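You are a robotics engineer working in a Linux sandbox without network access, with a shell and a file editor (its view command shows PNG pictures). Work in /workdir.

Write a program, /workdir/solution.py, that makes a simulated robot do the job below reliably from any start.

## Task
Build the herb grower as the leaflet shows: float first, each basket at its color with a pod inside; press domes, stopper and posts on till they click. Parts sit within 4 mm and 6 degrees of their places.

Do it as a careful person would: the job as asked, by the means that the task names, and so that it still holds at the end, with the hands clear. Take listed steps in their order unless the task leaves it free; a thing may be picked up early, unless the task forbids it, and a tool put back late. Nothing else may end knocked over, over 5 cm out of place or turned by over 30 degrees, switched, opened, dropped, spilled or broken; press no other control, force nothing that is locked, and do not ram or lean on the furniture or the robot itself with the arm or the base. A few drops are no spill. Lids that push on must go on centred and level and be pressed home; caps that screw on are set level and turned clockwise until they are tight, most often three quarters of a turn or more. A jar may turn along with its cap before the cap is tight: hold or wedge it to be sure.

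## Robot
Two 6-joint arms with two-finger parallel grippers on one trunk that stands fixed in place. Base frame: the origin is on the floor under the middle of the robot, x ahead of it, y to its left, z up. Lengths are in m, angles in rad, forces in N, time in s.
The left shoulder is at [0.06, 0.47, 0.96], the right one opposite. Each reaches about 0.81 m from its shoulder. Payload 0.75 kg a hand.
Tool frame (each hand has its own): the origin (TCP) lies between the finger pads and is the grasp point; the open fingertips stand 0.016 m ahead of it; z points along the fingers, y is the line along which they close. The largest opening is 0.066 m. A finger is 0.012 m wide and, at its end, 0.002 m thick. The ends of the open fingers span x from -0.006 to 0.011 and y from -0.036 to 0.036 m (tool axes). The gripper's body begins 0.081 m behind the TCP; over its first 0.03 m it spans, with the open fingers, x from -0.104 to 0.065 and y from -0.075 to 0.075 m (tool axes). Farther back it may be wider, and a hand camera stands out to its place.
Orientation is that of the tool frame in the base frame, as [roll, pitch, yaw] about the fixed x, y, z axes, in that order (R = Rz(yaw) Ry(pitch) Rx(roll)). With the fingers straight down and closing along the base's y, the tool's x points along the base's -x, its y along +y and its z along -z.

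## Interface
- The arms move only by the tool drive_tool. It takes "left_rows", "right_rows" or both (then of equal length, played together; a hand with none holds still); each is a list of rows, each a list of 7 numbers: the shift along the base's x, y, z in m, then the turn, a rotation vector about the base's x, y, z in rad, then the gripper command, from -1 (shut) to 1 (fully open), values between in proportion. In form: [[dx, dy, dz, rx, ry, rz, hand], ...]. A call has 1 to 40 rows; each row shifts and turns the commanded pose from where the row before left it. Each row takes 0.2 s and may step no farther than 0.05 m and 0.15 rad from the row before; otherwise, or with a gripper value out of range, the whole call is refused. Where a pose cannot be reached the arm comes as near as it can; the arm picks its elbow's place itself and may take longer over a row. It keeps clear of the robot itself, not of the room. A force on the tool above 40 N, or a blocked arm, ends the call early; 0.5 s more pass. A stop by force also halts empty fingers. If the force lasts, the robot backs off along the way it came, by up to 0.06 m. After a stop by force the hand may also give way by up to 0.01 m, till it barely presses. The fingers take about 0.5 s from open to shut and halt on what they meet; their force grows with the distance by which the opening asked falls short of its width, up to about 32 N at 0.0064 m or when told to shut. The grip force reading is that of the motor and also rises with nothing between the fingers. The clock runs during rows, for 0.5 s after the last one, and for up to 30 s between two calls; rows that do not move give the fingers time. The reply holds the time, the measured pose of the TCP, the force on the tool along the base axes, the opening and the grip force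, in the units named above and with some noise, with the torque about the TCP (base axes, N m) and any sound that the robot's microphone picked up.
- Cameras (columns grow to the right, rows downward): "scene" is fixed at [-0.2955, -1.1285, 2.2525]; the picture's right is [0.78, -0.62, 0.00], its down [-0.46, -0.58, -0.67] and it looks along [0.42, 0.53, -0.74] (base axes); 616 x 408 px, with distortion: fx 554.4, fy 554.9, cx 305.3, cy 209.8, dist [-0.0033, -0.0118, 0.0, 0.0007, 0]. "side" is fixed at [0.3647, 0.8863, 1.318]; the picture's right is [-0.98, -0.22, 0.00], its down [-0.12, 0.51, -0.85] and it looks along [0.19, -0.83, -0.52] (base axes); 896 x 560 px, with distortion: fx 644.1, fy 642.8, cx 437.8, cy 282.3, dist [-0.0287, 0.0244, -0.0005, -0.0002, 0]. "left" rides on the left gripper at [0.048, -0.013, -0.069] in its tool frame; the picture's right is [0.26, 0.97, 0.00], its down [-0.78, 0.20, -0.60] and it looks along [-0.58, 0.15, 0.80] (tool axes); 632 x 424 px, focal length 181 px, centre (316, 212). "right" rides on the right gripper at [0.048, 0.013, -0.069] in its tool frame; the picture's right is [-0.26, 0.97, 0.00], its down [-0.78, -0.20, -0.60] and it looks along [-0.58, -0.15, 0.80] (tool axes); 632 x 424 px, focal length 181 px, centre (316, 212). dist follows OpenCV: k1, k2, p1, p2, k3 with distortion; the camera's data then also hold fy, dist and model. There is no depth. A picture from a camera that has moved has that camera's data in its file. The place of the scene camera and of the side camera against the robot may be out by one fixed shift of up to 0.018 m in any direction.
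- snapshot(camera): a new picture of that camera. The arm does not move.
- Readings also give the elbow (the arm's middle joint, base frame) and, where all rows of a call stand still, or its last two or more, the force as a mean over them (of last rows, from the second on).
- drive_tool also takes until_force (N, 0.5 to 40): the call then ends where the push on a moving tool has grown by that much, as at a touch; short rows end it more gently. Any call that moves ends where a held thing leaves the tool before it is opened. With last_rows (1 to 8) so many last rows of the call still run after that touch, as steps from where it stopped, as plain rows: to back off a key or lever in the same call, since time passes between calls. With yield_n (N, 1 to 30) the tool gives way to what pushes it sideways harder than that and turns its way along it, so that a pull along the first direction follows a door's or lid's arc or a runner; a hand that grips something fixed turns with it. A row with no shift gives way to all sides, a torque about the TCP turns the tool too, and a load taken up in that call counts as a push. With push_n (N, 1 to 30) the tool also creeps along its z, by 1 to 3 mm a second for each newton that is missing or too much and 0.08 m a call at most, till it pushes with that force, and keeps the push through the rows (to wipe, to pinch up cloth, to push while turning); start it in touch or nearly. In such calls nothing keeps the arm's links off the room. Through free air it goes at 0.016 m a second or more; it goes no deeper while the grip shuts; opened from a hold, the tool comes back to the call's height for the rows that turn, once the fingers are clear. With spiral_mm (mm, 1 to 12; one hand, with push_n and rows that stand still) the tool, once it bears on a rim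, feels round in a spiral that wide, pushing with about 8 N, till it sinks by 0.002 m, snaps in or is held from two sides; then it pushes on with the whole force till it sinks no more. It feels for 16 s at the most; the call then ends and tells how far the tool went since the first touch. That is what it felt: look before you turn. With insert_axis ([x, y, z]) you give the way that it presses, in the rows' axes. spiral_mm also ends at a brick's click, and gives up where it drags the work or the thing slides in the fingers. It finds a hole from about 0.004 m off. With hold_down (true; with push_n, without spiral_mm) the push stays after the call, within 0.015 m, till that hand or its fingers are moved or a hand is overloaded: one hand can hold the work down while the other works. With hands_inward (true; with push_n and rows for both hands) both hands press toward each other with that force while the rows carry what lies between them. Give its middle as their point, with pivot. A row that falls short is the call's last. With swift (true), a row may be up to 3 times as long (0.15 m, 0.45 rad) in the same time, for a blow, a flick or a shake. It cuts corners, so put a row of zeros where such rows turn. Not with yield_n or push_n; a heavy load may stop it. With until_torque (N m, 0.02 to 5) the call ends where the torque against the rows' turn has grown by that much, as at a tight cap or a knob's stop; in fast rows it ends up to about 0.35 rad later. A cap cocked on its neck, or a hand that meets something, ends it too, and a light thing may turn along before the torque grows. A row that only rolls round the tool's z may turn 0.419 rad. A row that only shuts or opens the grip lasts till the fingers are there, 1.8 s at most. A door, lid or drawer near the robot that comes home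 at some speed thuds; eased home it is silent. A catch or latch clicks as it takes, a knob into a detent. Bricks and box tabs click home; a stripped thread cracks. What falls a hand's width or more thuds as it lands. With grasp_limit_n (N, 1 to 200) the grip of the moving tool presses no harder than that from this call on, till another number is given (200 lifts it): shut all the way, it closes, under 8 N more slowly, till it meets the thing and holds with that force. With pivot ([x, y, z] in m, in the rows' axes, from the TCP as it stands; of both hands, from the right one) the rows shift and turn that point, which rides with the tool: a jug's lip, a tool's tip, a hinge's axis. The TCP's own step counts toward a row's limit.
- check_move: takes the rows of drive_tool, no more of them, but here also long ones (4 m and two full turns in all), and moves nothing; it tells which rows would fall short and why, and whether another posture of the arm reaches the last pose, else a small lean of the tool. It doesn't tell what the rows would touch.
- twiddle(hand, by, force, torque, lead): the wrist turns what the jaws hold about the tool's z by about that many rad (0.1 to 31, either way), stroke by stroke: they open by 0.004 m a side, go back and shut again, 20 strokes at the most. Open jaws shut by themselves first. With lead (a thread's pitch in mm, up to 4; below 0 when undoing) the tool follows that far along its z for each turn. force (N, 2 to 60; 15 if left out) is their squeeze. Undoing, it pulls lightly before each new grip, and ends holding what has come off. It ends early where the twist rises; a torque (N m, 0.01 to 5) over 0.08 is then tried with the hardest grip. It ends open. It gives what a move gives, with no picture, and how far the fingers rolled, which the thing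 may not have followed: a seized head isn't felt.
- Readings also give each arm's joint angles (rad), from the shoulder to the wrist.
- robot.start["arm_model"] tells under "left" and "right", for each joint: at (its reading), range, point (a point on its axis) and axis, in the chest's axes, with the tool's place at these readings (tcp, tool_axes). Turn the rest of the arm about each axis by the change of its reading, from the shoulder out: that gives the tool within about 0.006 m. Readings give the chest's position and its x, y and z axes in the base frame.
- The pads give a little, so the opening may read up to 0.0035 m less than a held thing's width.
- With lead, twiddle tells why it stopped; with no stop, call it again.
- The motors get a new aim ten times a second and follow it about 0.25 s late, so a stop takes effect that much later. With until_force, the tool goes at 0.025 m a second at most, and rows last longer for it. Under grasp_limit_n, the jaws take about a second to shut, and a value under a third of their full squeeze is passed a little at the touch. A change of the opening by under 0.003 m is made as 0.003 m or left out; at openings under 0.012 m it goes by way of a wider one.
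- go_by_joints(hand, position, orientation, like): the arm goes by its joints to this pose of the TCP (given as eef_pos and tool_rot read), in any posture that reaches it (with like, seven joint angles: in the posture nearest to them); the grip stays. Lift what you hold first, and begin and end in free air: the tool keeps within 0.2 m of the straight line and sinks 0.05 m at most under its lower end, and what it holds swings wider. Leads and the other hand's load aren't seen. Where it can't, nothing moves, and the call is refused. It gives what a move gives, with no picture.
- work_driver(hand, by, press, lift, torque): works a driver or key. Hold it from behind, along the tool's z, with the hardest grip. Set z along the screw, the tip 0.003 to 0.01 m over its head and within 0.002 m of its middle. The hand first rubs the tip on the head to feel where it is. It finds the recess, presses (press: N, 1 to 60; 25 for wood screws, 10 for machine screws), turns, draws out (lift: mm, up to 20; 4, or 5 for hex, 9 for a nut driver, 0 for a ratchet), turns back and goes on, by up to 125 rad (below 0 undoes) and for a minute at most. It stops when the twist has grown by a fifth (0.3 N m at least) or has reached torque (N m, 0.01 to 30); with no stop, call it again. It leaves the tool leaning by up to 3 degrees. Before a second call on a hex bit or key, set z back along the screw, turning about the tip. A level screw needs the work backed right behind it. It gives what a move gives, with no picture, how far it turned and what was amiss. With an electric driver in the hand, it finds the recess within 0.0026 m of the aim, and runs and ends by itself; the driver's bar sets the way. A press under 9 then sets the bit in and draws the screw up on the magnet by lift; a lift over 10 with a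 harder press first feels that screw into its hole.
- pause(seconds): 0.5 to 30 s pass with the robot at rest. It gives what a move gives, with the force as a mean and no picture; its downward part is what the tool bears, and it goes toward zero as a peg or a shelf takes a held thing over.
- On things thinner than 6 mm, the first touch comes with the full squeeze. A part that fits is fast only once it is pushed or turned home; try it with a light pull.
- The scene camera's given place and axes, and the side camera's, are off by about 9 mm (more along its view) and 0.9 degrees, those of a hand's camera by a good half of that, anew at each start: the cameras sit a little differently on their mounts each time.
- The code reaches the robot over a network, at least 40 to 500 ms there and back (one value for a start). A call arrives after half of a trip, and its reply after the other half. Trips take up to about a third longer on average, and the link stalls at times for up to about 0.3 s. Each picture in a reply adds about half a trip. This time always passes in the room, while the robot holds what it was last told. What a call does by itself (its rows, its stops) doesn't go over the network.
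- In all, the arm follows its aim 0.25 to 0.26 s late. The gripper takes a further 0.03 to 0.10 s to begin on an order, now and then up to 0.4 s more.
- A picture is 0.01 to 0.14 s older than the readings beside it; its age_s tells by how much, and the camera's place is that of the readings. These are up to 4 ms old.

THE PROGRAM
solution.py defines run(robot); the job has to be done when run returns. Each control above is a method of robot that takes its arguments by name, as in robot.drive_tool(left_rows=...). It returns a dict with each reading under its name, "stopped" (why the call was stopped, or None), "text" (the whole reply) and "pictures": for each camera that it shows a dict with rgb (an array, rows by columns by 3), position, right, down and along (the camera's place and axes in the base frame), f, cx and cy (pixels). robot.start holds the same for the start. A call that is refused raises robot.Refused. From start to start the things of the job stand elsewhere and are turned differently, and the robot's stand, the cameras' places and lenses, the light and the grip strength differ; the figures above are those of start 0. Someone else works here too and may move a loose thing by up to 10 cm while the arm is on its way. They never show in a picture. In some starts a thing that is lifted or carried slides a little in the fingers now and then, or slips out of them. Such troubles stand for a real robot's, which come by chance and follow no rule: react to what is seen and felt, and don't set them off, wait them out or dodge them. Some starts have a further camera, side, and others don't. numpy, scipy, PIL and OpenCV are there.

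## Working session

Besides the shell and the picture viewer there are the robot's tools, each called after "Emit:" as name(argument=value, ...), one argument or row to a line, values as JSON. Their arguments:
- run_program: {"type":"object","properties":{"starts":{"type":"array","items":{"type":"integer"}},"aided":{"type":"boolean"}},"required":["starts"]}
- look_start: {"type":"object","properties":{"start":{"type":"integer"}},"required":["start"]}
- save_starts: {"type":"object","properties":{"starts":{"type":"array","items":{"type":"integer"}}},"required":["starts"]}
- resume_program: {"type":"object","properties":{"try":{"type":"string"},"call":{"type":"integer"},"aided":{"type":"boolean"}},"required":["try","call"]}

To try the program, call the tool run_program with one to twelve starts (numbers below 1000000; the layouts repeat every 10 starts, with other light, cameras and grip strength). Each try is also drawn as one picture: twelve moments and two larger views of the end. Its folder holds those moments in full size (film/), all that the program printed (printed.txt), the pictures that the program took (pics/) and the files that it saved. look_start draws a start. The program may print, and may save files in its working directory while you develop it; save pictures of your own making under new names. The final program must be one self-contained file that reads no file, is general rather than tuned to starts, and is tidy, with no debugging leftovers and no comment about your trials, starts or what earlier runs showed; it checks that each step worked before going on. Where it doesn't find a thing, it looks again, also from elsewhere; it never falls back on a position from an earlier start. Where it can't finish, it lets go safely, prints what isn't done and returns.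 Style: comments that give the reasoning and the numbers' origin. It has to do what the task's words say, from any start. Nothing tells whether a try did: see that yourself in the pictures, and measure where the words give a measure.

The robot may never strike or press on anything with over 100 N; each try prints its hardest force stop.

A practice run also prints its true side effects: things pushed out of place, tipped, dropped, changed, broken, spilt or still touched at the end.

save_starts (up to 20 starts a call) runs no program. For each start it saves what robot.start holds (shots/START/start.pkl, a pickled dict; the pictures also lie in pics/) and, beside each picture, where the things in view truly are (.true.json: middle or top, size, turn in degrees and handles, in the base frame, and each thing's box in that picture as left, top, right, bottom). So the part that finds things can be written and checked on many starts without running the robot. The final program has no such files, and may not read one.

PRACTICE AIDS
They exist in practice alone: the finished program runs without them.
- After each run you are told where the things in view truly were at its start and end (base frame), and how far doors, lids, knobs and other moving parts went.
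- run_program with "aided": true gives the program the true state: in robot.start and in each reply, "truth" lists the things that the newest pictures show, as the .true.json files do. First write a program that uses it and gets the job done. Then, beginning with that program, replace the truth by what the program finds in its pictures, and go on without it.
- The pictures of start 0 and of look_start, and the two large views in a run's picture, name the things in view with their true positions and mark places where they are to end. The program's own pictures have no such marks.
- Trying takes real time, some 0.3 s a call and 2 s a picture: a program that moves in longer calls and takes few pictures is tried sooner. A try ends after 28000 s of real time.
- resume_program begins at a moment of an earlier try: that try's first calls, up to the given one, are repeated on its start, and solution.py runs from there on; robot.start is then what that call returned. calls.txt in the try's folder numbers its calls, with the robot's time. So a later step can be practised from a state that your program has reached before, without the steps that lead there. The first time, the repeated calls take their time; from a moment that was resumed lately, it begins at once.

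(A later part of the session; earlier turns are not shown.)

```bash
cd /workdir && wc -l src/*.py && cat src/a_head.py src/b_arm.py
```

```text
   107 src/a_head.py
   253 src/b_arm.py
    52 src/c_parts.py
   202 src/c_shape.py
   128 src/c_view.py
   127 src/d_calib.py
    25 src/dev_log.py
   228 src/e_find.py
    45 src/e_fit.py
   123 src/f_room.py
   232 src/g_plan.py
   231 src/h_eyes.py
   360 src/i_hands.py
   241 src/j_job.py
  2354 total
"""Builds the herb grower: float, deck, baskets, pods, domes, stopper, posts and lamp bar.

Lengths are in metres and angles in radians; a pose is a 4 x 4 matrix in the base frame.
"""
import copy
import functools
import itertools
import re

import cv2
import numpy as np
from scipy.ndimage import map_coordinates
from scipy.sparse import coo_matrix
from scipy.sparse.csgraph import connected_components
from scipy.spatial import ConvexHull
from scipy.spatial.transform import Rotation

MM = 1e-3
DEG = np.pi / 180
UP = np.array([0.0, 0.0, 1.0])


class Trouble(Exception):
    """A step that did not work; the caller looks again and tries once more."""


# ---------------------------------------------------------------- geometry

def turn(axis, angle):
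    """Rotation matrices about axis 0, 1 or 2, for an angle or an array of angles."""
    angle = np.asarray(angle, float)
    i, j = (axis + 1) % 3, (axis + 2) % 3
    R = np.zeros(angle.shape + (3, 3))
    R[..., axis, axis] = 1
    R[..., i, i] = R[..., j, j] = np.cos(angle)
    R[..., j, i] = np.sin(angle)
    R[..., i, j] = -R[..., j, i]
    return R


def pose(position=(0, 0, 0), R=np.eye(3)):
    position, R = np.asarray(position, float), np.asarray(R, float)
    T = np.zeros(np.broadcast_shapes(position.shape[:-1], R.shape[:-2]) + (4, 4))
    T[..., :3, :3], T[..., :3, 3], T[..., 3, 3] = R, position, 1
    return T


def inverse(T):
    R = np.swapaxes(T[..., :3, :3], -1, -2)
    return pose(-(R @ T[..., :3, 3:])[..., 0], R)


def carry(T, points):
    """Points of a frame (n x 3) in the axes that its pose, or each of its poses, is given in."""
    return np.asarray(points, float) @ np.swapaxes(T[..., :3, :3], -1, -2) + T[..., None, :3, 3]


def place(T, point):
    return T[..., :3, :3] @ np.asarray(point, float) + T[..., :3, 3]


def shifted(T, shift):
    return pose(T[..., :3, 3] + shift, T[..., :3, :3])


def spin(vector):
    return Rotation.from_rotvec(vector).as_matrix()


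def spin_of(R):
    return Rotation.from_matrix(R).as_rotvec()


def nudged(T, step):
    """The pose shifted by step[:3] and turned about its own origin by step[3:]."""
    return pose(T[..., :3, 3] + step[..., :3], spin(step[..., 3:]) @ T[..., :3, :3])


def gap(A, B):
    """The step that takes pose A to pose B."""
    R = B[..., :3, :3] @ np.swapaxes(A[..., :3, :3], -1, -2)
    return np.concatenate([B[..., :3, 3] - A[..., :3, 3], spin_of(R)], -1)


def norm(v):
    return np.linalg.norm(v, axis=-1)


def unit(v):
    return v / np.maximum(norm(v), 1e-12)[..., None]


def heading_of(T):
    return np.arctan2(T[1, 0], T[0, 0])


def lean_of(T):
    """Angle between a frame's z and the vertical."""
    return np.arccos(np.clip(T[2, 2], -1, 1))


def tool_axes(heading, tilt):
    """Fingers down, closing level, with the camera looking toward the heading. A positive tilt
    swings the fingers forward, which lowers the camera and lengthens the reach."""
    return turn(2, heading) @ turn(1, np.pi - np.asarray(tilt))




# ---------------------------------------------------------------- the arms

# Link lengths as in robot.start["arm_model"]: upper arm (with its sideways kink), forearm, hand.
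UPPER_ARM = np.array([0.0595, 0.0, 0.300])
FOREARM, HAND = 0.300, 0.1997
# The model's joint ranges less a margin. The elbow stays bent and the wrist kinked, because a
# straight one turns a millimetre of command into a large swing of the joints.
JOINT_RANGE = np.array([[-2.0, 2.0], [-1.7, 1.222], [0.50, 2.9], [-1.5, 1.5], [0.22, 2.12], [-2.97, 2.97]])
# The joints are position servos with dry friction. Their stiffness is in N m/rad; the rest is from
# moving them to and fro in free air: the lead (rad) by which a command must run ahead before a joint
# follows, and how that lead and the joint's sag grow with each N m of the arm's own weight.
STIFFNESS = np.array([43.0, 200.0, 230.0, 10.4, 37.0, 10.4])
LEAD = np.array([2.6, 4.3, 7.7, 2.2, 2.8, 3.0]) * 1e-3
LEAD_PER_TORQUE = np.array([0, 1.25, 0, 0, 0, 0]) * 1e-3
SAG_PER_TORQUE = np.array([0, 2.6, 2.0, 7.0, 5.0, 0]) * 1e-3
FULL_OPENING = 0.066


class Arm:
    """One arm. All poses and joint angles that pass in and out of this class are the true ones,
    that is the readings corrected by the calibration."""

    def __init__(self, robot, name):
        self.robot, self.name = robot, name
        self.side = s = 1 if name == "left" else -1
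        self.stated_shoulder = np.add(robot.start["arm_model"][name]["point"][1], robot.start["chest position"])
        self.stated_mount = pose([0.04775, -0.01266 * s, -0.06938], Rotation.from_matrix(np.transpose(
            [[0.2561 * s, 0.9666, 0], [-0.7761, 0.2056 * s, -0.5962], [-0.5763, 0.1528 * s, 0.8028]])).as_matrix())
        self.errors = np.zeros(15)              # what the calibration finds; see ARM_ERRORS
        self.picture, self.camera_shifts = robot.start["pictures"][name], []
        self.paints = None                      # the paints as its camera sees them
        self.grip = 1.0
        # The thing in the hand; its pose in the tool frame, by the latest picture and as it was
        # taken; the move that took it.
        self.held, self.hold, self.first_hold, self.took = None, None, None, None
        self.clicks = 0                         # how many have been heard
        self.take_reading(robot.start)
        self.lose_command()

    # -- kinematics

    @property
    def shoulder(self):
        return self.stated_shoulder + self.errors[12:]

    def links(self, q):
        """Tool pose, and a point on and the direction of each joint's axis."""
        q = np.asarray(q, float)
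        s = -self.side              # the left arm is the right one's mirror image
        waist = turn(2, s * q[..., 0])
        upper = waist @ turn(1, q[..., 1])
        fore = upper @ turn(1, q[..., 2])
        rolled = fore @ turn(2, s * q[..., 3])
        hand = rolled @ turn(1, q[..., 4]) @ turn(2, s * q[..., 5])
        elbow = self.shoulder + upper @ UPPER_ARM
        wrist = elbow + FOREARM * fore[..., 2]
        shoulder = np.broadcast_to(self.shoulder, wrist.shape)
        points = np.stack([shoulder, shoulder, elbow, wrist, wrist, wrist], -2)
        axes = np.stack([s * waist[..., 2], waist[..., 1], waist[..., 1],
                         s * fore[..., 2], rolled[..., 1], s * hand[..., 2]], -2)
        return pose(wrist + HAND * hand[..., 2], hand), points, axes

    def fk(self, q):
        return self.links(q)[0]

    def ik(self, T):
        """Joint angles for tool poses, elbow up; beyond reach the elbow comes out straight."""
        s = -self.side
        wrist = T[..., :3, 3] - HAND * T[..., :3, 2] - self.shoulder
        upper, kink = norm(UPPER_ARM), np.arctan2(UPPER_ARM[0], UPPER_ARM[2])
        bend = np.arccos(np.clip(((wrist ** 2).sum(-1) - upper ** 2 - FOREARM ** 2) / (2 * upper * FOREARM), -1, 1))
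        azimuth = np.arctan2(wrist[..., 1], wrist[..., 0])
        lift = (np.arctan2(norm(wrist[..., :2]), wrist[..., 2])
                - np.arctan2(FOREARM * np.sin(bend), upper + FOREARM * np.cos(bend)))
        M = np.swapaxes(turn(2, azimuth) @ turn(1, lift + bend), -1, -2) @ T[..., :3, :3]
        return np.stack([s * azimuth, lift - kink, bend + kink, s * np.arctan2(M[..., 1, 2], M[..., 0, 2]),
                         np.arccos(np.clip(M[..., 2, 2], -1, 1)), s * np.arctan2(M[..., 2, 1], -M[..., 2, 0])], -1)

    def slack(self, q):
        """How far joint angles stay inside their ranges; below 0 they are out of reach."""
        read = q - self.errors[:6]
        return np.minimum(read - JOINT_RANGE[:, 0], JOINT_RANGE[:, 1] - read).min(-1)

    def camera_at(self, read, errors):
        """The hand camera's pose at these joint readings if the arm had these errors."""
        T = self.fk(read + errors[..., :6]) @ nudged(self.stated_mount, errors[..., 6:12])
        return shifted(T, errors[..., 12:] - self.errors[12:])

    def give(self, q, force, at=(0, 0, 0)):
        """How far the joints yield to a force on a point of the tool frame."""
        T, points, axes = self.links(q)
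        return (np.cross(place(T, at)[..., None, :] - points, force[..., None, :]) * axes).sum(-1) / STIFFNESS

    def rest(self, q):
        """How far beyond its command each joint comes to rest, and by how much more or less through friction."""
        T, points, axes = self.links(q)
        elbow, wrist = points[..., 2, :], points[..., 3, :]
        torque = 0
        for joint, middle, weight in ((1, (self.shoulder + elbow) / 2, 7.8), (2, (elbow + wrist) / 2, 7.8),
                                      (5, place(T, [0, 0, -0.11]), 8.8)):
            moment = (np.cross(middle[..., None, :] - points, -weight * UP) * axes).sum(-1)
            torque = torque + moment * (np.arange(6) <= joint)
        load = self.give(q, -self.held.shape.weight * UP) if self.held else 0
        return SAG_PER_TORQUE * torque + load, LEAD + LEAD_PER_TORQUE * np.abs(torque)

    # -- readings

    def take_reading(self, reply):
        self.reply = reply
        # The position reading is finer than the joints', the joints' turn finer than the angles'.
        joints = np.delete(reply[self.name + "_joint angles"], 2)
        self.read = self.ik(pose(reply[self.name + "_eef_pos"] + self.errors[12:], self.fk(joints)[:3, :3]))
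        self.opening = reply[self.name + "_grip_width"]
        if self.held:
            self.held.pose = self.tool @ self.hold

    @property
    def q(self):
        return self.read + self.errors[:6]

    @property
    def tool(self):
        return self.fk(self.q)

    @property
    def tcp(self):
        return self.tool[:3, 3]

    def listen(self, reply):
        self.clicks += bool(re.search("heard:.*(snap|click)", reply["text"]))
        return reply

    def look(self):
        self.picture = picture = self.listen(self.robot.snapshot(camera=self.name))["pictures"][self.name]
        axes = Rotation.from_matrix(np.transpose([picture["right"], picture["down"], picture["along"]])).as_matrix()
        stated = pose(picture["position"], axes) @ inverse(self.stated_mount)
        # The camera's stated place is the freshest reading there is, but for a fixed shift.
        self.camera_shifts.append(stated[:3, 3] - self.reply[self.name + "_eef_pos"])
        return View(self, picture, self.ik(shifted(stated, self.errors[12:] - np.median(self.camera_shifts, 0))))

    def imagine(self, T):
        """The view from another tool pose, to tell what it would show; its pixels mean nothing."""
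        return View(self, self.picture, self.ik(T) - self.errors[:6])

    # -- commands

    def lose_command(self):
        """Rows count from the robot's last command, which it does not tell. At first and after a
        stop it is only known to be near the tool; the next moves show where."""
        self.command = self.read - self.rest(self.read)[0]
        self.command_variance = 20.0            # in units of one move's own scatter, squared
        self.drag = np.zeros(6)                 # which way each joint was last pulled, -1 to 1

    def send(self, commands, grip=None, **options):
        """Plays joint commands, one a row, with a new grip from the second row on. Returns the text
        of what ended the call early, if anything."""
        poses = [self.fk(self.command)]
        for T in self.fk(commands):
            last = poses[-1]
            step = gap(last, T)
            pieces = int(max(norm(step[:3]) / 0.048, norm(step[3:]) / 0.145)) + 1
            poses += [nudged(last, step * k / pieces) for k in range(1, pieces + 1)]
        poses = np.array(poses)
        rows = np.c_[gap(poses[:-1], poses[1:]).round(7), np.full(len(poses) - 1, self.grip)]
        if grip is not None:
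            rows[1:, 6] = self.grip = grip
        self.command = commands[-1]
        for part in np.array_split(rows, (len(rows) + 39) // 40):
            reply = self.listen(self.robot.drive_tool(**{self.name + "_rows": part.tolist()}, **options))
            self.take_reading(reply)
            if reply["stopped"] or "out of reach" in reply["text"]:
                self.lose_command()
                return reply["stopped"] or "out of reach"
        return None

    def paced(self, start, path, pace):
        """A path cut into rows of pace metres, easing in and out."""
        path = np.vstack([start, path])
        steps = gap(self.fk(path[:-1]), self.fk(path[1:]))
        length = np.r_[0, np.cumsum(np.maximum(norm(steps[:, :3]), 0.33 * norm(steps[:, 3:])) + 1e-9)]
        marks = [0.0]
        while marks[-1] < length[-1]:
            done = marks[-1]
            marks.append(done + min(pace, 5 * MM + 1.2 * done, 2 * MM + 0.55 * (length[-1] - done)))
        return np.transpose([np.interp(marks[1:], length, angles) for angles in path.T])

    def follow(self, *paths, pace=0.03, free=True, push=0):
        """Runs along paths of joint angles, each joint's command leading by its friction. In free air
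        the place where the arm comes to rest corrects the idea of where the command lies. push adds
        to the commands, to press."""
        rows = self.q[None]
        for path in paths:
            rows = np.vstack([rows, self.paced(rows[-1], path, pace)])
        rows = rows - self.errors[:6]
        # A joint turns round only for more than 1 mrad, which is about the noise of its reading.
        drags, turning = [], rows[0]
        for row in rows[1:]:
            moved = (np.abs(row - turning) > 1e-3) | ((row - turning) * self.drag > 0) & (np.abs(self.drag) == 1)
            self.drag = np.where(moved, np.sign(row - turning), self.drag)
            turning = np.where(moved, row, turning)
            drags.append(self.drag)
        sag, lead = self.rest(rows[1:])
        commands = rows[1:] - sag + lead * np.array(drags) + push
        start = self.read
        stop = self.send(np.vstack([commands, commands[-1]]))
        if free and not stop:
            # Only a joint that did move tells where its command is; one that stuck only bounds it.
            miss = self.read - rows[-1]
            slid = ((self.read - start) * self.drag > 1.5e-3) | (miss * self.drag < 0)
            beyond = miss - np.clip(miss, lead[-1] * (self.drag - 1), lead[-1] * (self.drag + 1))
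            gain = self.command_variance / (self.command_variance + 1)
            self.command = self.command + gain * np.where(slid, miss, beyond)
            self.command_variance = gain + 0.04
        return stop

    def line(self, target, start=None):
        """Joint angles along the straight way to a tool pose."""
        start = self.tool if start is None else start
        step = gap(start, target)
        count = int(max(norm(step[:3]) / 0.005, norm(step[3:]) / 0.03)) + 1
        return self.ik(nudged(start, step * np.linspace(0, 1, count + 1)[1:, None]))

    def swing(self, q, start=None):
        """Joint angles along the way that turns each joint evenly."""
        start = self.q if start is None else start
        return np.linspace(start, q, int(np.abs(q - start).max() / 0.025) + 2)[1:]

    def settle(self, target, within=1.0 * MM, tries=3):
        """Corrects the last millimetres to a pose in free air. Each move scatters by 0.7 mm."""
        for _ in range(tries):
            miss = gap(self.tool, target)
            if norm(miss[:2]) < within and abs(miss[2]) < 2 * within and norm(miss[3:]) < 12 * within:
                break
            self.follow(self.line(target), pace=0.008)

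    def press(self, over, force, at):
        """Bears down with a force, at a point of the tool frame, keeping over a pose. The joints'
        commands run ahead by just what that force bends them, so that nothing pushes sideways."""
        target = shifted(over, (self.tcp[2] - over[2, 3] - 1.5 * MM) * UP)
        return self.follow(self.line(target), pace=1 * MM, free=False, push=self.give(self.q, -force * UP, at))

    def ease(self, grip=None, **options):
        """Takes the joints' commands back to where friction alone holds the arm still."""
        self.drag = np.zeros(6)
        return self.send(np.tile(self.read - self.rest(self.read)[0], (4, 1)), grip, **options)

    def set_opening(self, width):
        self.ease(float(np.clip(2 * width / FULL_OPENING - 1, -1, 1)))

    def shut(self, force):
        self.ease(-1.0, grasp_limit_n=force)
```

```bash
cd /workdir && cat src/i_hands.py
```

```text
# ---------------------------------------------------------------- handling

# Where a small part is tried in turn, in mm beside the measured seat: along the camera's line of
# sight, where pictures tell least, and across it. Aim and move together scatter by about 1 mm.
ASIDE = [(0, 0), (0, 0), (1.5, 0), (-1.5, 0), (0, 1.5), (0, -1.5), (0, 0)]
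FIRM = np.arange(6, 40, 5)      # N; push fits take 5 to 45, and the robot stops itself at 40


class Seat:
    """Where a part belongs: a point (mm) of the things that bear it. On its way the part first meets them
    at the height depth; it is in if it stops less than slack above its place. A part that fingers cannot
    follow is let go above its place and slides the rest."""

    def __init__(self, name, bases, point, depth, slack, clicks=False, slides=0):
        self.name, self.bases, self.point = name, bases, np.array(point) * MM
        self.depth, self.slack, self.clicks, self.slides = depth * MM, slack * MM, clicks, slides * MM

    @property
    def pose(self):
        points = [place(base.pose, self.point) for base in self.bases]
        along = points[-1] - points[0] if len(points) > 1 else self.bases[0].pose[:3, 0]
        return pose(np.mean(points, 0), turn(2, np.arctan2(along[1], along[0])))

    @property
    def release(self):
        return shifted(self.pose, self.slides * UP)

    def holds(self, thing):
        """Whether the part, as last measured, is in. A long part that is not rides up with one side."""
        off, shape = thing.middle - place(self.pose, thing.shape.middle), thing.shape
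        if norm(off) < 0.03: say('seated?', thing.name, off * 1000, lean_of(thing.pose) / DEG, thing.pose[2, :2] * np.ptp(shape.box, axis=0)[:2] * 1000)  #dev
        level = lean_of(thing.pose) < 8 * DEG if shape.round else np.abs(thing.pose[2, :2]) @ np.ptp(shape.box, axis=0)[:2] < self.slack
        highest = self.slack * (0.7 if shape.round and not self.clicks else 1)
        return level and not thing.askew and norm(off[:2]) < 5 * MM and -8 * MM < off[2] < highest


def squared(hold):
    """A round thing's pose in the tool frame after the pads have centred it and turned it square to them."""
    axis = hold[:3, 2]
    pinched = hold[:3, 3] + axis * ((PADS - hold[:3, 3]) @ axis)
    return pose(pinched * [1, 0, 1], spin(np.cross(axis, unit(axis * [1, 0, 1])))) @ pose(-pinched) @ hold


def aim(arm, goal, near):
    """The tool's pose that puts the held thing at a goal; a round thing keeps the turn it has near there."""
    R = (near @ arm.hold)[:3, :3]
    if arm.held.shape.round:
        goal = pose(goal[:3, 3], spin(np.cross(R[:, 2], goal[:3, 2])) @ R)
    return goal @ inverse(arm.hold)


class Hands:
    def __init__(self, room, eyes):
        self.room, self.eyes = room, eyes

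    def rise(self, arm, height=LIFT):
        """Straight up, as far as the arm reaches."""
        path = arm.line(shifted(arm.tool, height * UP))
        path = path[np.cumprod(arm.slack(path) > min(0, arm.slack(arm.q)) - 0.04) > 0]
        return arm.follow(path, pace=0.012, free=False) if len(path) else None

    def take(self, thing, move):
        """Checks from above that the thing is still there, goes down and shuts the fingers on it."""
        arm, grasp = move.arm, move.grasp
        self.eyes.use(arm)
        arm.grip = 2 * grasp.opening / FULL_OPENING - 1
        self.room.travel(arm, shifted(move.tool, LIFT * UP))
        planned, view, thing.views = thing.pose, arm.look(), []
        share = self.eyes.confirm(thing, [view], *((1, 0.8, 0.4) if thing.shape is POST else (2, 0.8) if thing.shape.round else (1, 0.3)))
        note('hover', view, [thing], self.room)  #dev
        if share is not None and share <= max(0, usual(thing) - 0.06 * thing.doubts):
            thing.doubts += 1
            raise Trouble(f"the {thing.name} is not where it was")
        loose = thing.shape.round and 30 * DEG < lean_of(thing.pose) < 150 * DEG or not grasp.width
        move.tool = target = thing.pose @ inverse(planned) @ move.tool
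        arm.settle(shifted(target, min(LIFT, (thing.shape.radius + thing.middle[2] + 0.018 - target[2, 3])) * UP))
        stop = arm.follow(arm.line(target), pace=0.01, free=False)
        for within in np.linspace(1.8, 3.5, 9) * MM:
            # Near the end of its reach the hand may shift by millimetres as it eases, so that comes before the check.
            stop = stop or arm.ease()
            say('down', gap(arm.tool, target) * 1000, 'tilt', np.degrees(np.arccos(-target[2, 2])))  #dev
            if stop or norm(target[:3, 3] - arm.tcp) > 9 * MM:
                break
            if norm(target[:3, 3] - arm.tcp) < within:
                arm.shut(thing.shape.squeeze)
                say('shut', thing.name, arm.opening * 1000, (grasp.width or 0) * 1000, arm.reply[arm.name + '_grip_force'], gap(arm.tool, target) * 1000)  #dev
                # The pads give by up to 3.5 mm.
                wider = arm.opening - (grasp.width or min(arm.opening, 2 * thing.shape.box[1, 0]))
                if arm.opening < 2 * MM or wider < -5 * MM:
                    break
                if wider < 3 * MM and (loose or -1 * MM - within < arm.tcp[2] - target[2, 3] < within + 2.7 * MM):
                    hold = inverse(arm.tool) @ thing.pose
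                    return squared(hold) if thing.shape.round else hold
                if loose:                   # it may roll away as the fingers open
                    break
                if wider > 3 * MM:          # the fingertips have caught a flange or shoulder just below
                    target = shifted(target, 2 * MM * UP)
                arm.set_opening(grasp.opening)
            stop = arm.follow(arm.line(target), pace=0.004, free=False)
        arm.set_opening(grasp.opening)
        self.rise(arm)
        raise Trouble(f"the fingers did not close well on the {thing.name}")

    def pick(self, thing, move):
        """Takes and lifts a thing. A short part that was found tipped, or that sits oddly in the fingers,
        may be askew by more than pictures show."""
        arm, shape, tipped = move.arm, thing.shape, 6 * DEG < lean_of(thing.pose) < 60 * DEG
        arm.hold = arm.first_hold = self.take(thing, move)
        arm.held, arm.took = thing, move
        if shape is DOME and self.eyes.anchor.distance(thing.middle[None], 1)[0] < 0.04:
            # Wedged on its basket it would take that along; a small circle lets the deck knock the basket off.
            self.rise(arm, 16 * MM)
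            arm.follow(arm.ik(shifted(arm.tool, 6 * MM * turn(2, HEADINGS)[:, :, 0])), pace=0.004, free=False)
        self.rise(arm)
        _, share = self.look_at_hand(arm)
        if shape is POST or not shape.round:
            arm.first_hold = arm.hold
        elif not thing.rested:
            thing.askew |= tipped or arm.opening > (move.grasp.width or 0) + 1 * MM or share < usual(thing) + 0.03
        say('picked', thing.name, 'askew', thing.askew, tipped, (arm.opening - (move.grasp.width or 0)) * 1000, share)  #dev

    def look_at_hand(self, arm):
        """A picture of the held thing, and the share of its edges that fit there."""
        if arm.opening < 2 * MM:
            raise Trouble(f"the {arm.held.name} has slipped out")
        view = arm.look()
        share = self.eyes.in_hand(arm, view)
        note('held', view, [arm.held], self.room)  #dev
        return view, share

    def let_go(self, arm):
        arm.ease()
        thing, arm.held, narrow = arm.held, None, arm.opening + 2 * MM
        wide = min(max(arm.took.grasp.opening, arm.opening + 8 * MM), FULL_OPENING)
        for _ in range(3):
            arm.set_opening(wide)
            if arm.opening > wide - 3 * MM:
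                break
            # The fingers are inside a basket's mouth, and spread there they would lift it.
            arm.set_opening(min(narrow, arm.opening - 3 * MM))
            self.rise(arm, 6 * MM)
        self.rise(arm)
        return thing

    def drag(self, trough, move, goal):
        arm = move.arm
        hold = self.take(trough, move)
        arm.follow(arm.line(goal @ inverse(trough.pose) @ arm.tool), pace=0.006, free=False)
        dragged = arm.tool @ hold
        self.eyes.put(trough, pose([*dragged[:2, 3], trough.pose[2, 3]], turn(2, heading_of(dragged))))
        arm.set_opening(move.grasp.opening)
        self.rise(arm)

    def roll(self, basket, move, rolled, way):
        """Pushes a lying basket along with the part in the hand, slowly enough for it to stop when that does."""
        arm, basket.views = move.arm, []
        self.room.travel(arm, shifted(move.tool, LIFT * UP))
        view = self.look_at_hand(arm)[0]
        note('roll', view, [basket], self.room)  #dev
        if self.eyes.confirm(basket, [view], 2, 0.8) != 0:
            arm.settle(aim(arm, way[0], move.tool), within=1.5 * MM)
            arm.follow(arm.ik(shifted(arm.tool, way[:, :3, 3] - way[0, :3, 3])), pace=0.003, free=False)
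            basket.pose = rolled
            self.rise(arm)

    def sink(self, arm, target, heights, short):
        """Lowers the tool to one height over the target after the other, till it stays behind: it has
        touched then, with about 0.7 N for each millimetre. short tells how high it still is."""
        for height in heights:
            # Near full reach a single move may fall short by chance, so an early touch has to be felt twice.
            for _ in range(2 if height > 0 else 1):
                stop = arm.follow(arm.line(shifted(target, height * UP)), pace=0.004, free=False)
                say('lower', height * 1000, short() * 1000, gap(target, arm.tool) * 1000, arm.reply[arm.name + '_wrist_force'])  #dev
                if stop:
                    return
                if short() < height + (3.5 if height > 0 else 2) * MM:
                    break
            else:
                return

    def set_down(self, arm, tool, hold):
        """Puts the held thing where that tool pose and hold would have it, to be taken anew."""
        goal = tool @ hold
        self.room.travel(arm, shifted(tool, (0.03 if arm.held.shape.round else LIFT) * UP))
        self.look_at_hand(arm)
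        target = aim(arm, goal, tool)
        if arm.slack(arm.ik(target)) < -0.03:       # it has swung too far in the fingers to be righted here
            target = tool
        arm.settle(shifted(target, 0.022 * UP), tries=1)
        self.sink(arm, target, np.array([3, -2.5, -6, -10]) * MM, lambda: arm.tcp[2] - target[2, 3])
        say('set down', gap(target, arm.tool) * 1000, goal[:3, 3] * 1000)  #dev
        thing = self.let_go(arm)
        thing.askew, thing.rested = False, True
        thing.pose = shifted(goal, (thing.pose[:3, 3] - goal[:3, 3]) * [1, 1, 0])
        view = arm.look()
        if self.eyes.confirm(thing, [view], 2.5, 1) and lean_of(goal) < 1 * DEG:
            thing.views = [view]
        note('set down', view, [thing], self.room)  #dev

    def put_back(self, arm):
        self.set_down(arm, arm.took.tool, inverse(arm.took.grasp.pose))

    def put_away(self, arm):
        """Frees the hand in any case: if the part cannot go back, it goes down where it is."""
        try:
            self.put_back(arm)
        except Trouble:
            if arm.opening > 2 * MM:
                height = carry(arm.held.pose, arm.held.shape.skin)[:, 2].min() - self.room.table
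                target = shifted(arm.tool, -height * UP)
                self.sink(arm, target, np.arange(height, -0.01, -0.008), lambda: arm.tcp[2] - target[2, 3])
            self.let_go(arm)

    def vantage(self, arm, tool, seat, earlier):
        """A pose near the seat from which the held thing and the fingers hide little of it, and which
        differs from the earlier ones."""
        shifts = np.array([r * turn(2, heading)[:, 0] + (seat.depth + height) * UP for r, height in (
            (0.02, 0.02), (0.04, 0.02), (0.07, 0.03), (0.1, 0.06)) for heading in HEADINGS[::2]] + [(seat.depth + 0.02) * UP])
        T = shifted(tool, shifts)
        score = (100 * np.minimum(self.room.clearance(arm, arm.ik(T), arm.opening, loaded=True) - 0.01, 0)
                 + 100 * np.minimum(arm.slack(arm.ik(T)), 0) - 8 * norm(shifts[:, :2]))
        entry, near = seat.release[:3, 3] + seat.depth * UP, 0.02 if arm.held.shape.round else 0.15
        for k in np.flatnonzero(score > score.max() - 3):
            shown = sum((1 / (1 + (norm(self.room.in_sight(arm, T[k], base) - entry) / near) ** 4)).sum()
                        for base in (seat.bases if arm.held.shape is not LAMP else [self.eyes.anchor]))
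            score[k] += np.log(1 + shown) - 0.4 * sum(norm(T[k, :3, 3] - view.tool[:3, 3]) < 0.02 for view in earlier)
        return T[score.argmax()]

    def line_up(self, arm, seat):
        """Measures the held thing and its seat in one picture, so that the camera's errors drop out."""
        view, _ = self.look_at_hand(arm)
        self.eyes.follow_work([view])
        for base in seat.bases:
            if base is not self.eyes.anchor and arm.held.shape.round and self.eyes.confirm(base, [view], 1.2, 0.5) == 0:
                raise Trouble(f"the {base.name} is not in its place")
        note('line up', view, [arm.held, self.eyes.anchor] + seat.bases, self.room)  #dev
        return view

    def insert(self, move, seat):
        """Lowers the held part into its seat. If it lands on the rim, it is lifted and tried a little aside."""
        arm, tool, views = move.arm, move.tool, []
        thing, clicks = arm.held, arm.clicks
        for aside in ASIDE[:{DECK: 1, LAMP: 2}.get(thing.shape)]:         # a miss loosens the hold on a long part
            self.room.travel(arm, self.vantage(arm, tool, seat, views))
            views.append(self.line_up(arm, seat))
            tool = aim(arm, seat.release, tool)
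            across = unit(tool[:3, 1] * [1, 1, 0])
            target = shifted(tool, (aside[0] * np.cross(across, UP) + aside[1] * across) * MM)
            above = shifted(target, (seat.depth + 6 * MM) * UP)
            self.room.travel(arm, above)
            arm.settle(above, within=0.7 * MM)
            say('above', aside, gap(target, arm.tool) * 1000, 'tilt', np.degrees(np.arccos(-target[2, 2])))  #dev
            if self.lower(arm, target, seat) or arm.clicks > clicks:
                break
            self.rise(arm, max(5 * MM, above[2, 3] + 5 * MM - arm.tcp[2]))
        else:
            # Either the part or its seat is not where it seems, so both are measured anew.
            thing.askew = thing.shape is not POST
            for base in seat.bases + [self.eyes.anchor]:
                base.views = []
            raise Trouble(f"the {thing.name} does not go in")
        if thing.shape is LAMP:
            # The posts have 3 mm of play at their tops, so the bar is drawn over the middle of the deck.
            arm.follow(arm.line(shifted(arm.tool, (self.eyes.anchor.middle - thing.middle) * [1, 1, 0])), pace=0.004, free=False)
            for post in seat.bases:
                post.pose = pose(post.pose[:3, 3])
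        self.let_go(arm)
        thing.pose, thing.clicked, thing.rested = seat.pose, arm.clicks > clicks, False
        if seat.clicks:
            self.room.work.append(thing)
        else:
            self.eyes.measure(thing, arm)

    def lower(self, arm, target, seat):
        """Whether the part went in."""
        shape, goal = arm.held.shape, target @ arm.hold
        # A long part that catches with one end tips, so both ends count.
        ends = np.array([[-1, 0, 0], [1, 0, 0]]) * shape.box[1, 0] * (not shape.round)

        def short():
            return (carry(arm.tool @ arm.hold, ends) - carry(goal, ends))[:, 2].max()

        first = seat.depth - 6 * MM
        heights = np.linspace(first, -3 * MM, int((first + 3 * MM) / ((5 if shape is DOME else 10) * MM)) + 2)
        self.sink(arm, target, [first, 0] if seat.slides else [*heights, -6 * MM], short)
        # A deck that rides on its 6 mm lip hardly shows it; higher up it has met the float's stem, which only gives way.
        for low, high, radius in {DECK: [(-9, 7.5, 4), (2, 7.5, 4)], LAMP: [(seat.slack / MM, 25, 5)] * 4}.get(shape, []):
            if low < short() / MM < high:
                self.rub(arm, target, radius * MM)
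                self.sink(arm, target, [-4 * MM], short)
        if not shape.round and self.look_at_hand(arm)[1] < 0.7 and shape is DECK:
            return False                    # it has twisted in the fingers; otherwise 0.9 of its edges show
        # Through the grip alone a part takes 0.45 of the squeeze; then the fingers just slide.
        if seat.clicks and short() < seat.slack + 2 * MM:
            self.bear(arm, arm.hold[:3, 3], np.linspace(0, 0.45 * shape.squeeze, 4)[1:])
        say('short', short() * 1000, gap(target, arm.tool) * 1000)  #dev
        skidded = seat.clicks and norm(gap(target, arm.tool)[:2]) > 6 * MM
        return short() < seat.slack and not skidded

    def rub(self, arm, target, radius):
        """Slides a long part round in a widening spiral, so that one side after the other drops in. The joints
        are so soft that their commands must also run ahead by the part's friction, 1.2 N under a push of 1.4 N."""
        phase = np.linspace(0, 1, 73)[1:]
        size = np.minimum(0.3 + phase, 6 * (1 - phase)).clip(0, 1)
        way = size[:, None] * turn(2, 6 * np.pi * phase)[:, :, 0]
        wag = 0.8 * DEG * size * np.sin(10 * np.pi * phase)
        q = arm.ik(nudged(shifted(target, (arm.tcp[2] - target[2, 3] - 2 * MM) * UP), np.c_[radius * way, wag[:, None] * UP]))
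        arm.follow(q + arm.give(q, 1.2 * way - 1.4 * UP), pace=0.004, free=False)
        say('rub', gap(target, arm.tool) * 1000)  #dev

    def bear(self, arm, at, forces):
        """Presses harder and harder till it clicks."""
        over, clicks = arm.tool, arm.clicks
        for force in forces:
            stop = arm.press(over, force, at)
            say('press', force, gap(over, arm.tool) * 1000, arm.reply[arm.name + '_wrist_force'], arm.opening * 1000)  #dev
            # Bare fingertips that drift aside are about to skid off.
            drift = arm.tcp - over[:3, 3]
            if stop or arm.clicks > clicks or norm(drift) > 12 * MM or not arm.held and norm(drift[:2]) > 4.5 * MM:
                break
        arm.ease()

    def poke(self, thing, seat, move):
        """Presses with shut fingers on a part that has not clicked. Returns whether it sat well enough for that."""
        arm, planned = move.arm, thing.pose
        self.eyes.use(arm)
        arm.grip = -1.0
        self.room.travel(arm, shifted(move.tool, 0.035 * UP))
        view = arm.look()
        self.eyes.follow_work([view])
        note('push', view, [thing, self.eyes.anchor], self.room)  #dev
        target = thing.pose @ inverse(planned) @ move.tool
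        arm.settle(shifted(target, (seat.depth + 4 * MM) * UP))
        self.sink(arm, target, np.array([3, -3, -6]) * MM, lambda: arm.tcp[2] - target[2, 3])
        # Higher up it is cocked on the rim, and lower down the fingers have missed it.
        high = arm.tcp[2] - target[2, 3]
        sits = -4 * MM < high < 7 * MM
        if sits:
            # One that may be cocked gets only the first two pushes, or it would spring off.
            self.bear(arm, place(inverse(target) @ thing.pose, thing.shape.height * UP), FIRM if high < 3.5 * MM else FIRM[:2])
        # Unless it has clicked, it is set anew if it stays high, as a wedged one does by 5 mm, or after two presses.
        thing.askew = not sits or arm.tcp[2] - target[2, 3] > 2.5 * MM or thing.presses == 1
        say('pushed', thing.name, gap(target, arm.tool) * 1000)  #dev
        self.rise(arm, 0.035)
        return sits

    def drive_in(self, post, seat, move):
        """Takes a post that has not clicked by its top pin, sets it upright and presses on its shoulder."""
        arm = move.arm
        arm.hold = arm.first_hold = self.take(post, move)
        arm.held, arm.took = post, move
        upright = aim(arm, seat.pose, arm.tool)
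        arm.follow(arm.line(shifted(upright, (arm.tcp[2] - upright[2, 3]) * UP)), pace=0.004, free=False)
        self.bear(arm, PADS, FIRM)
        say('pushed', post.name, gap(upright, arm.tool) * 1000)  #dev
        self.let_go(arm)
        post.pose = seat.pose
        return True
```

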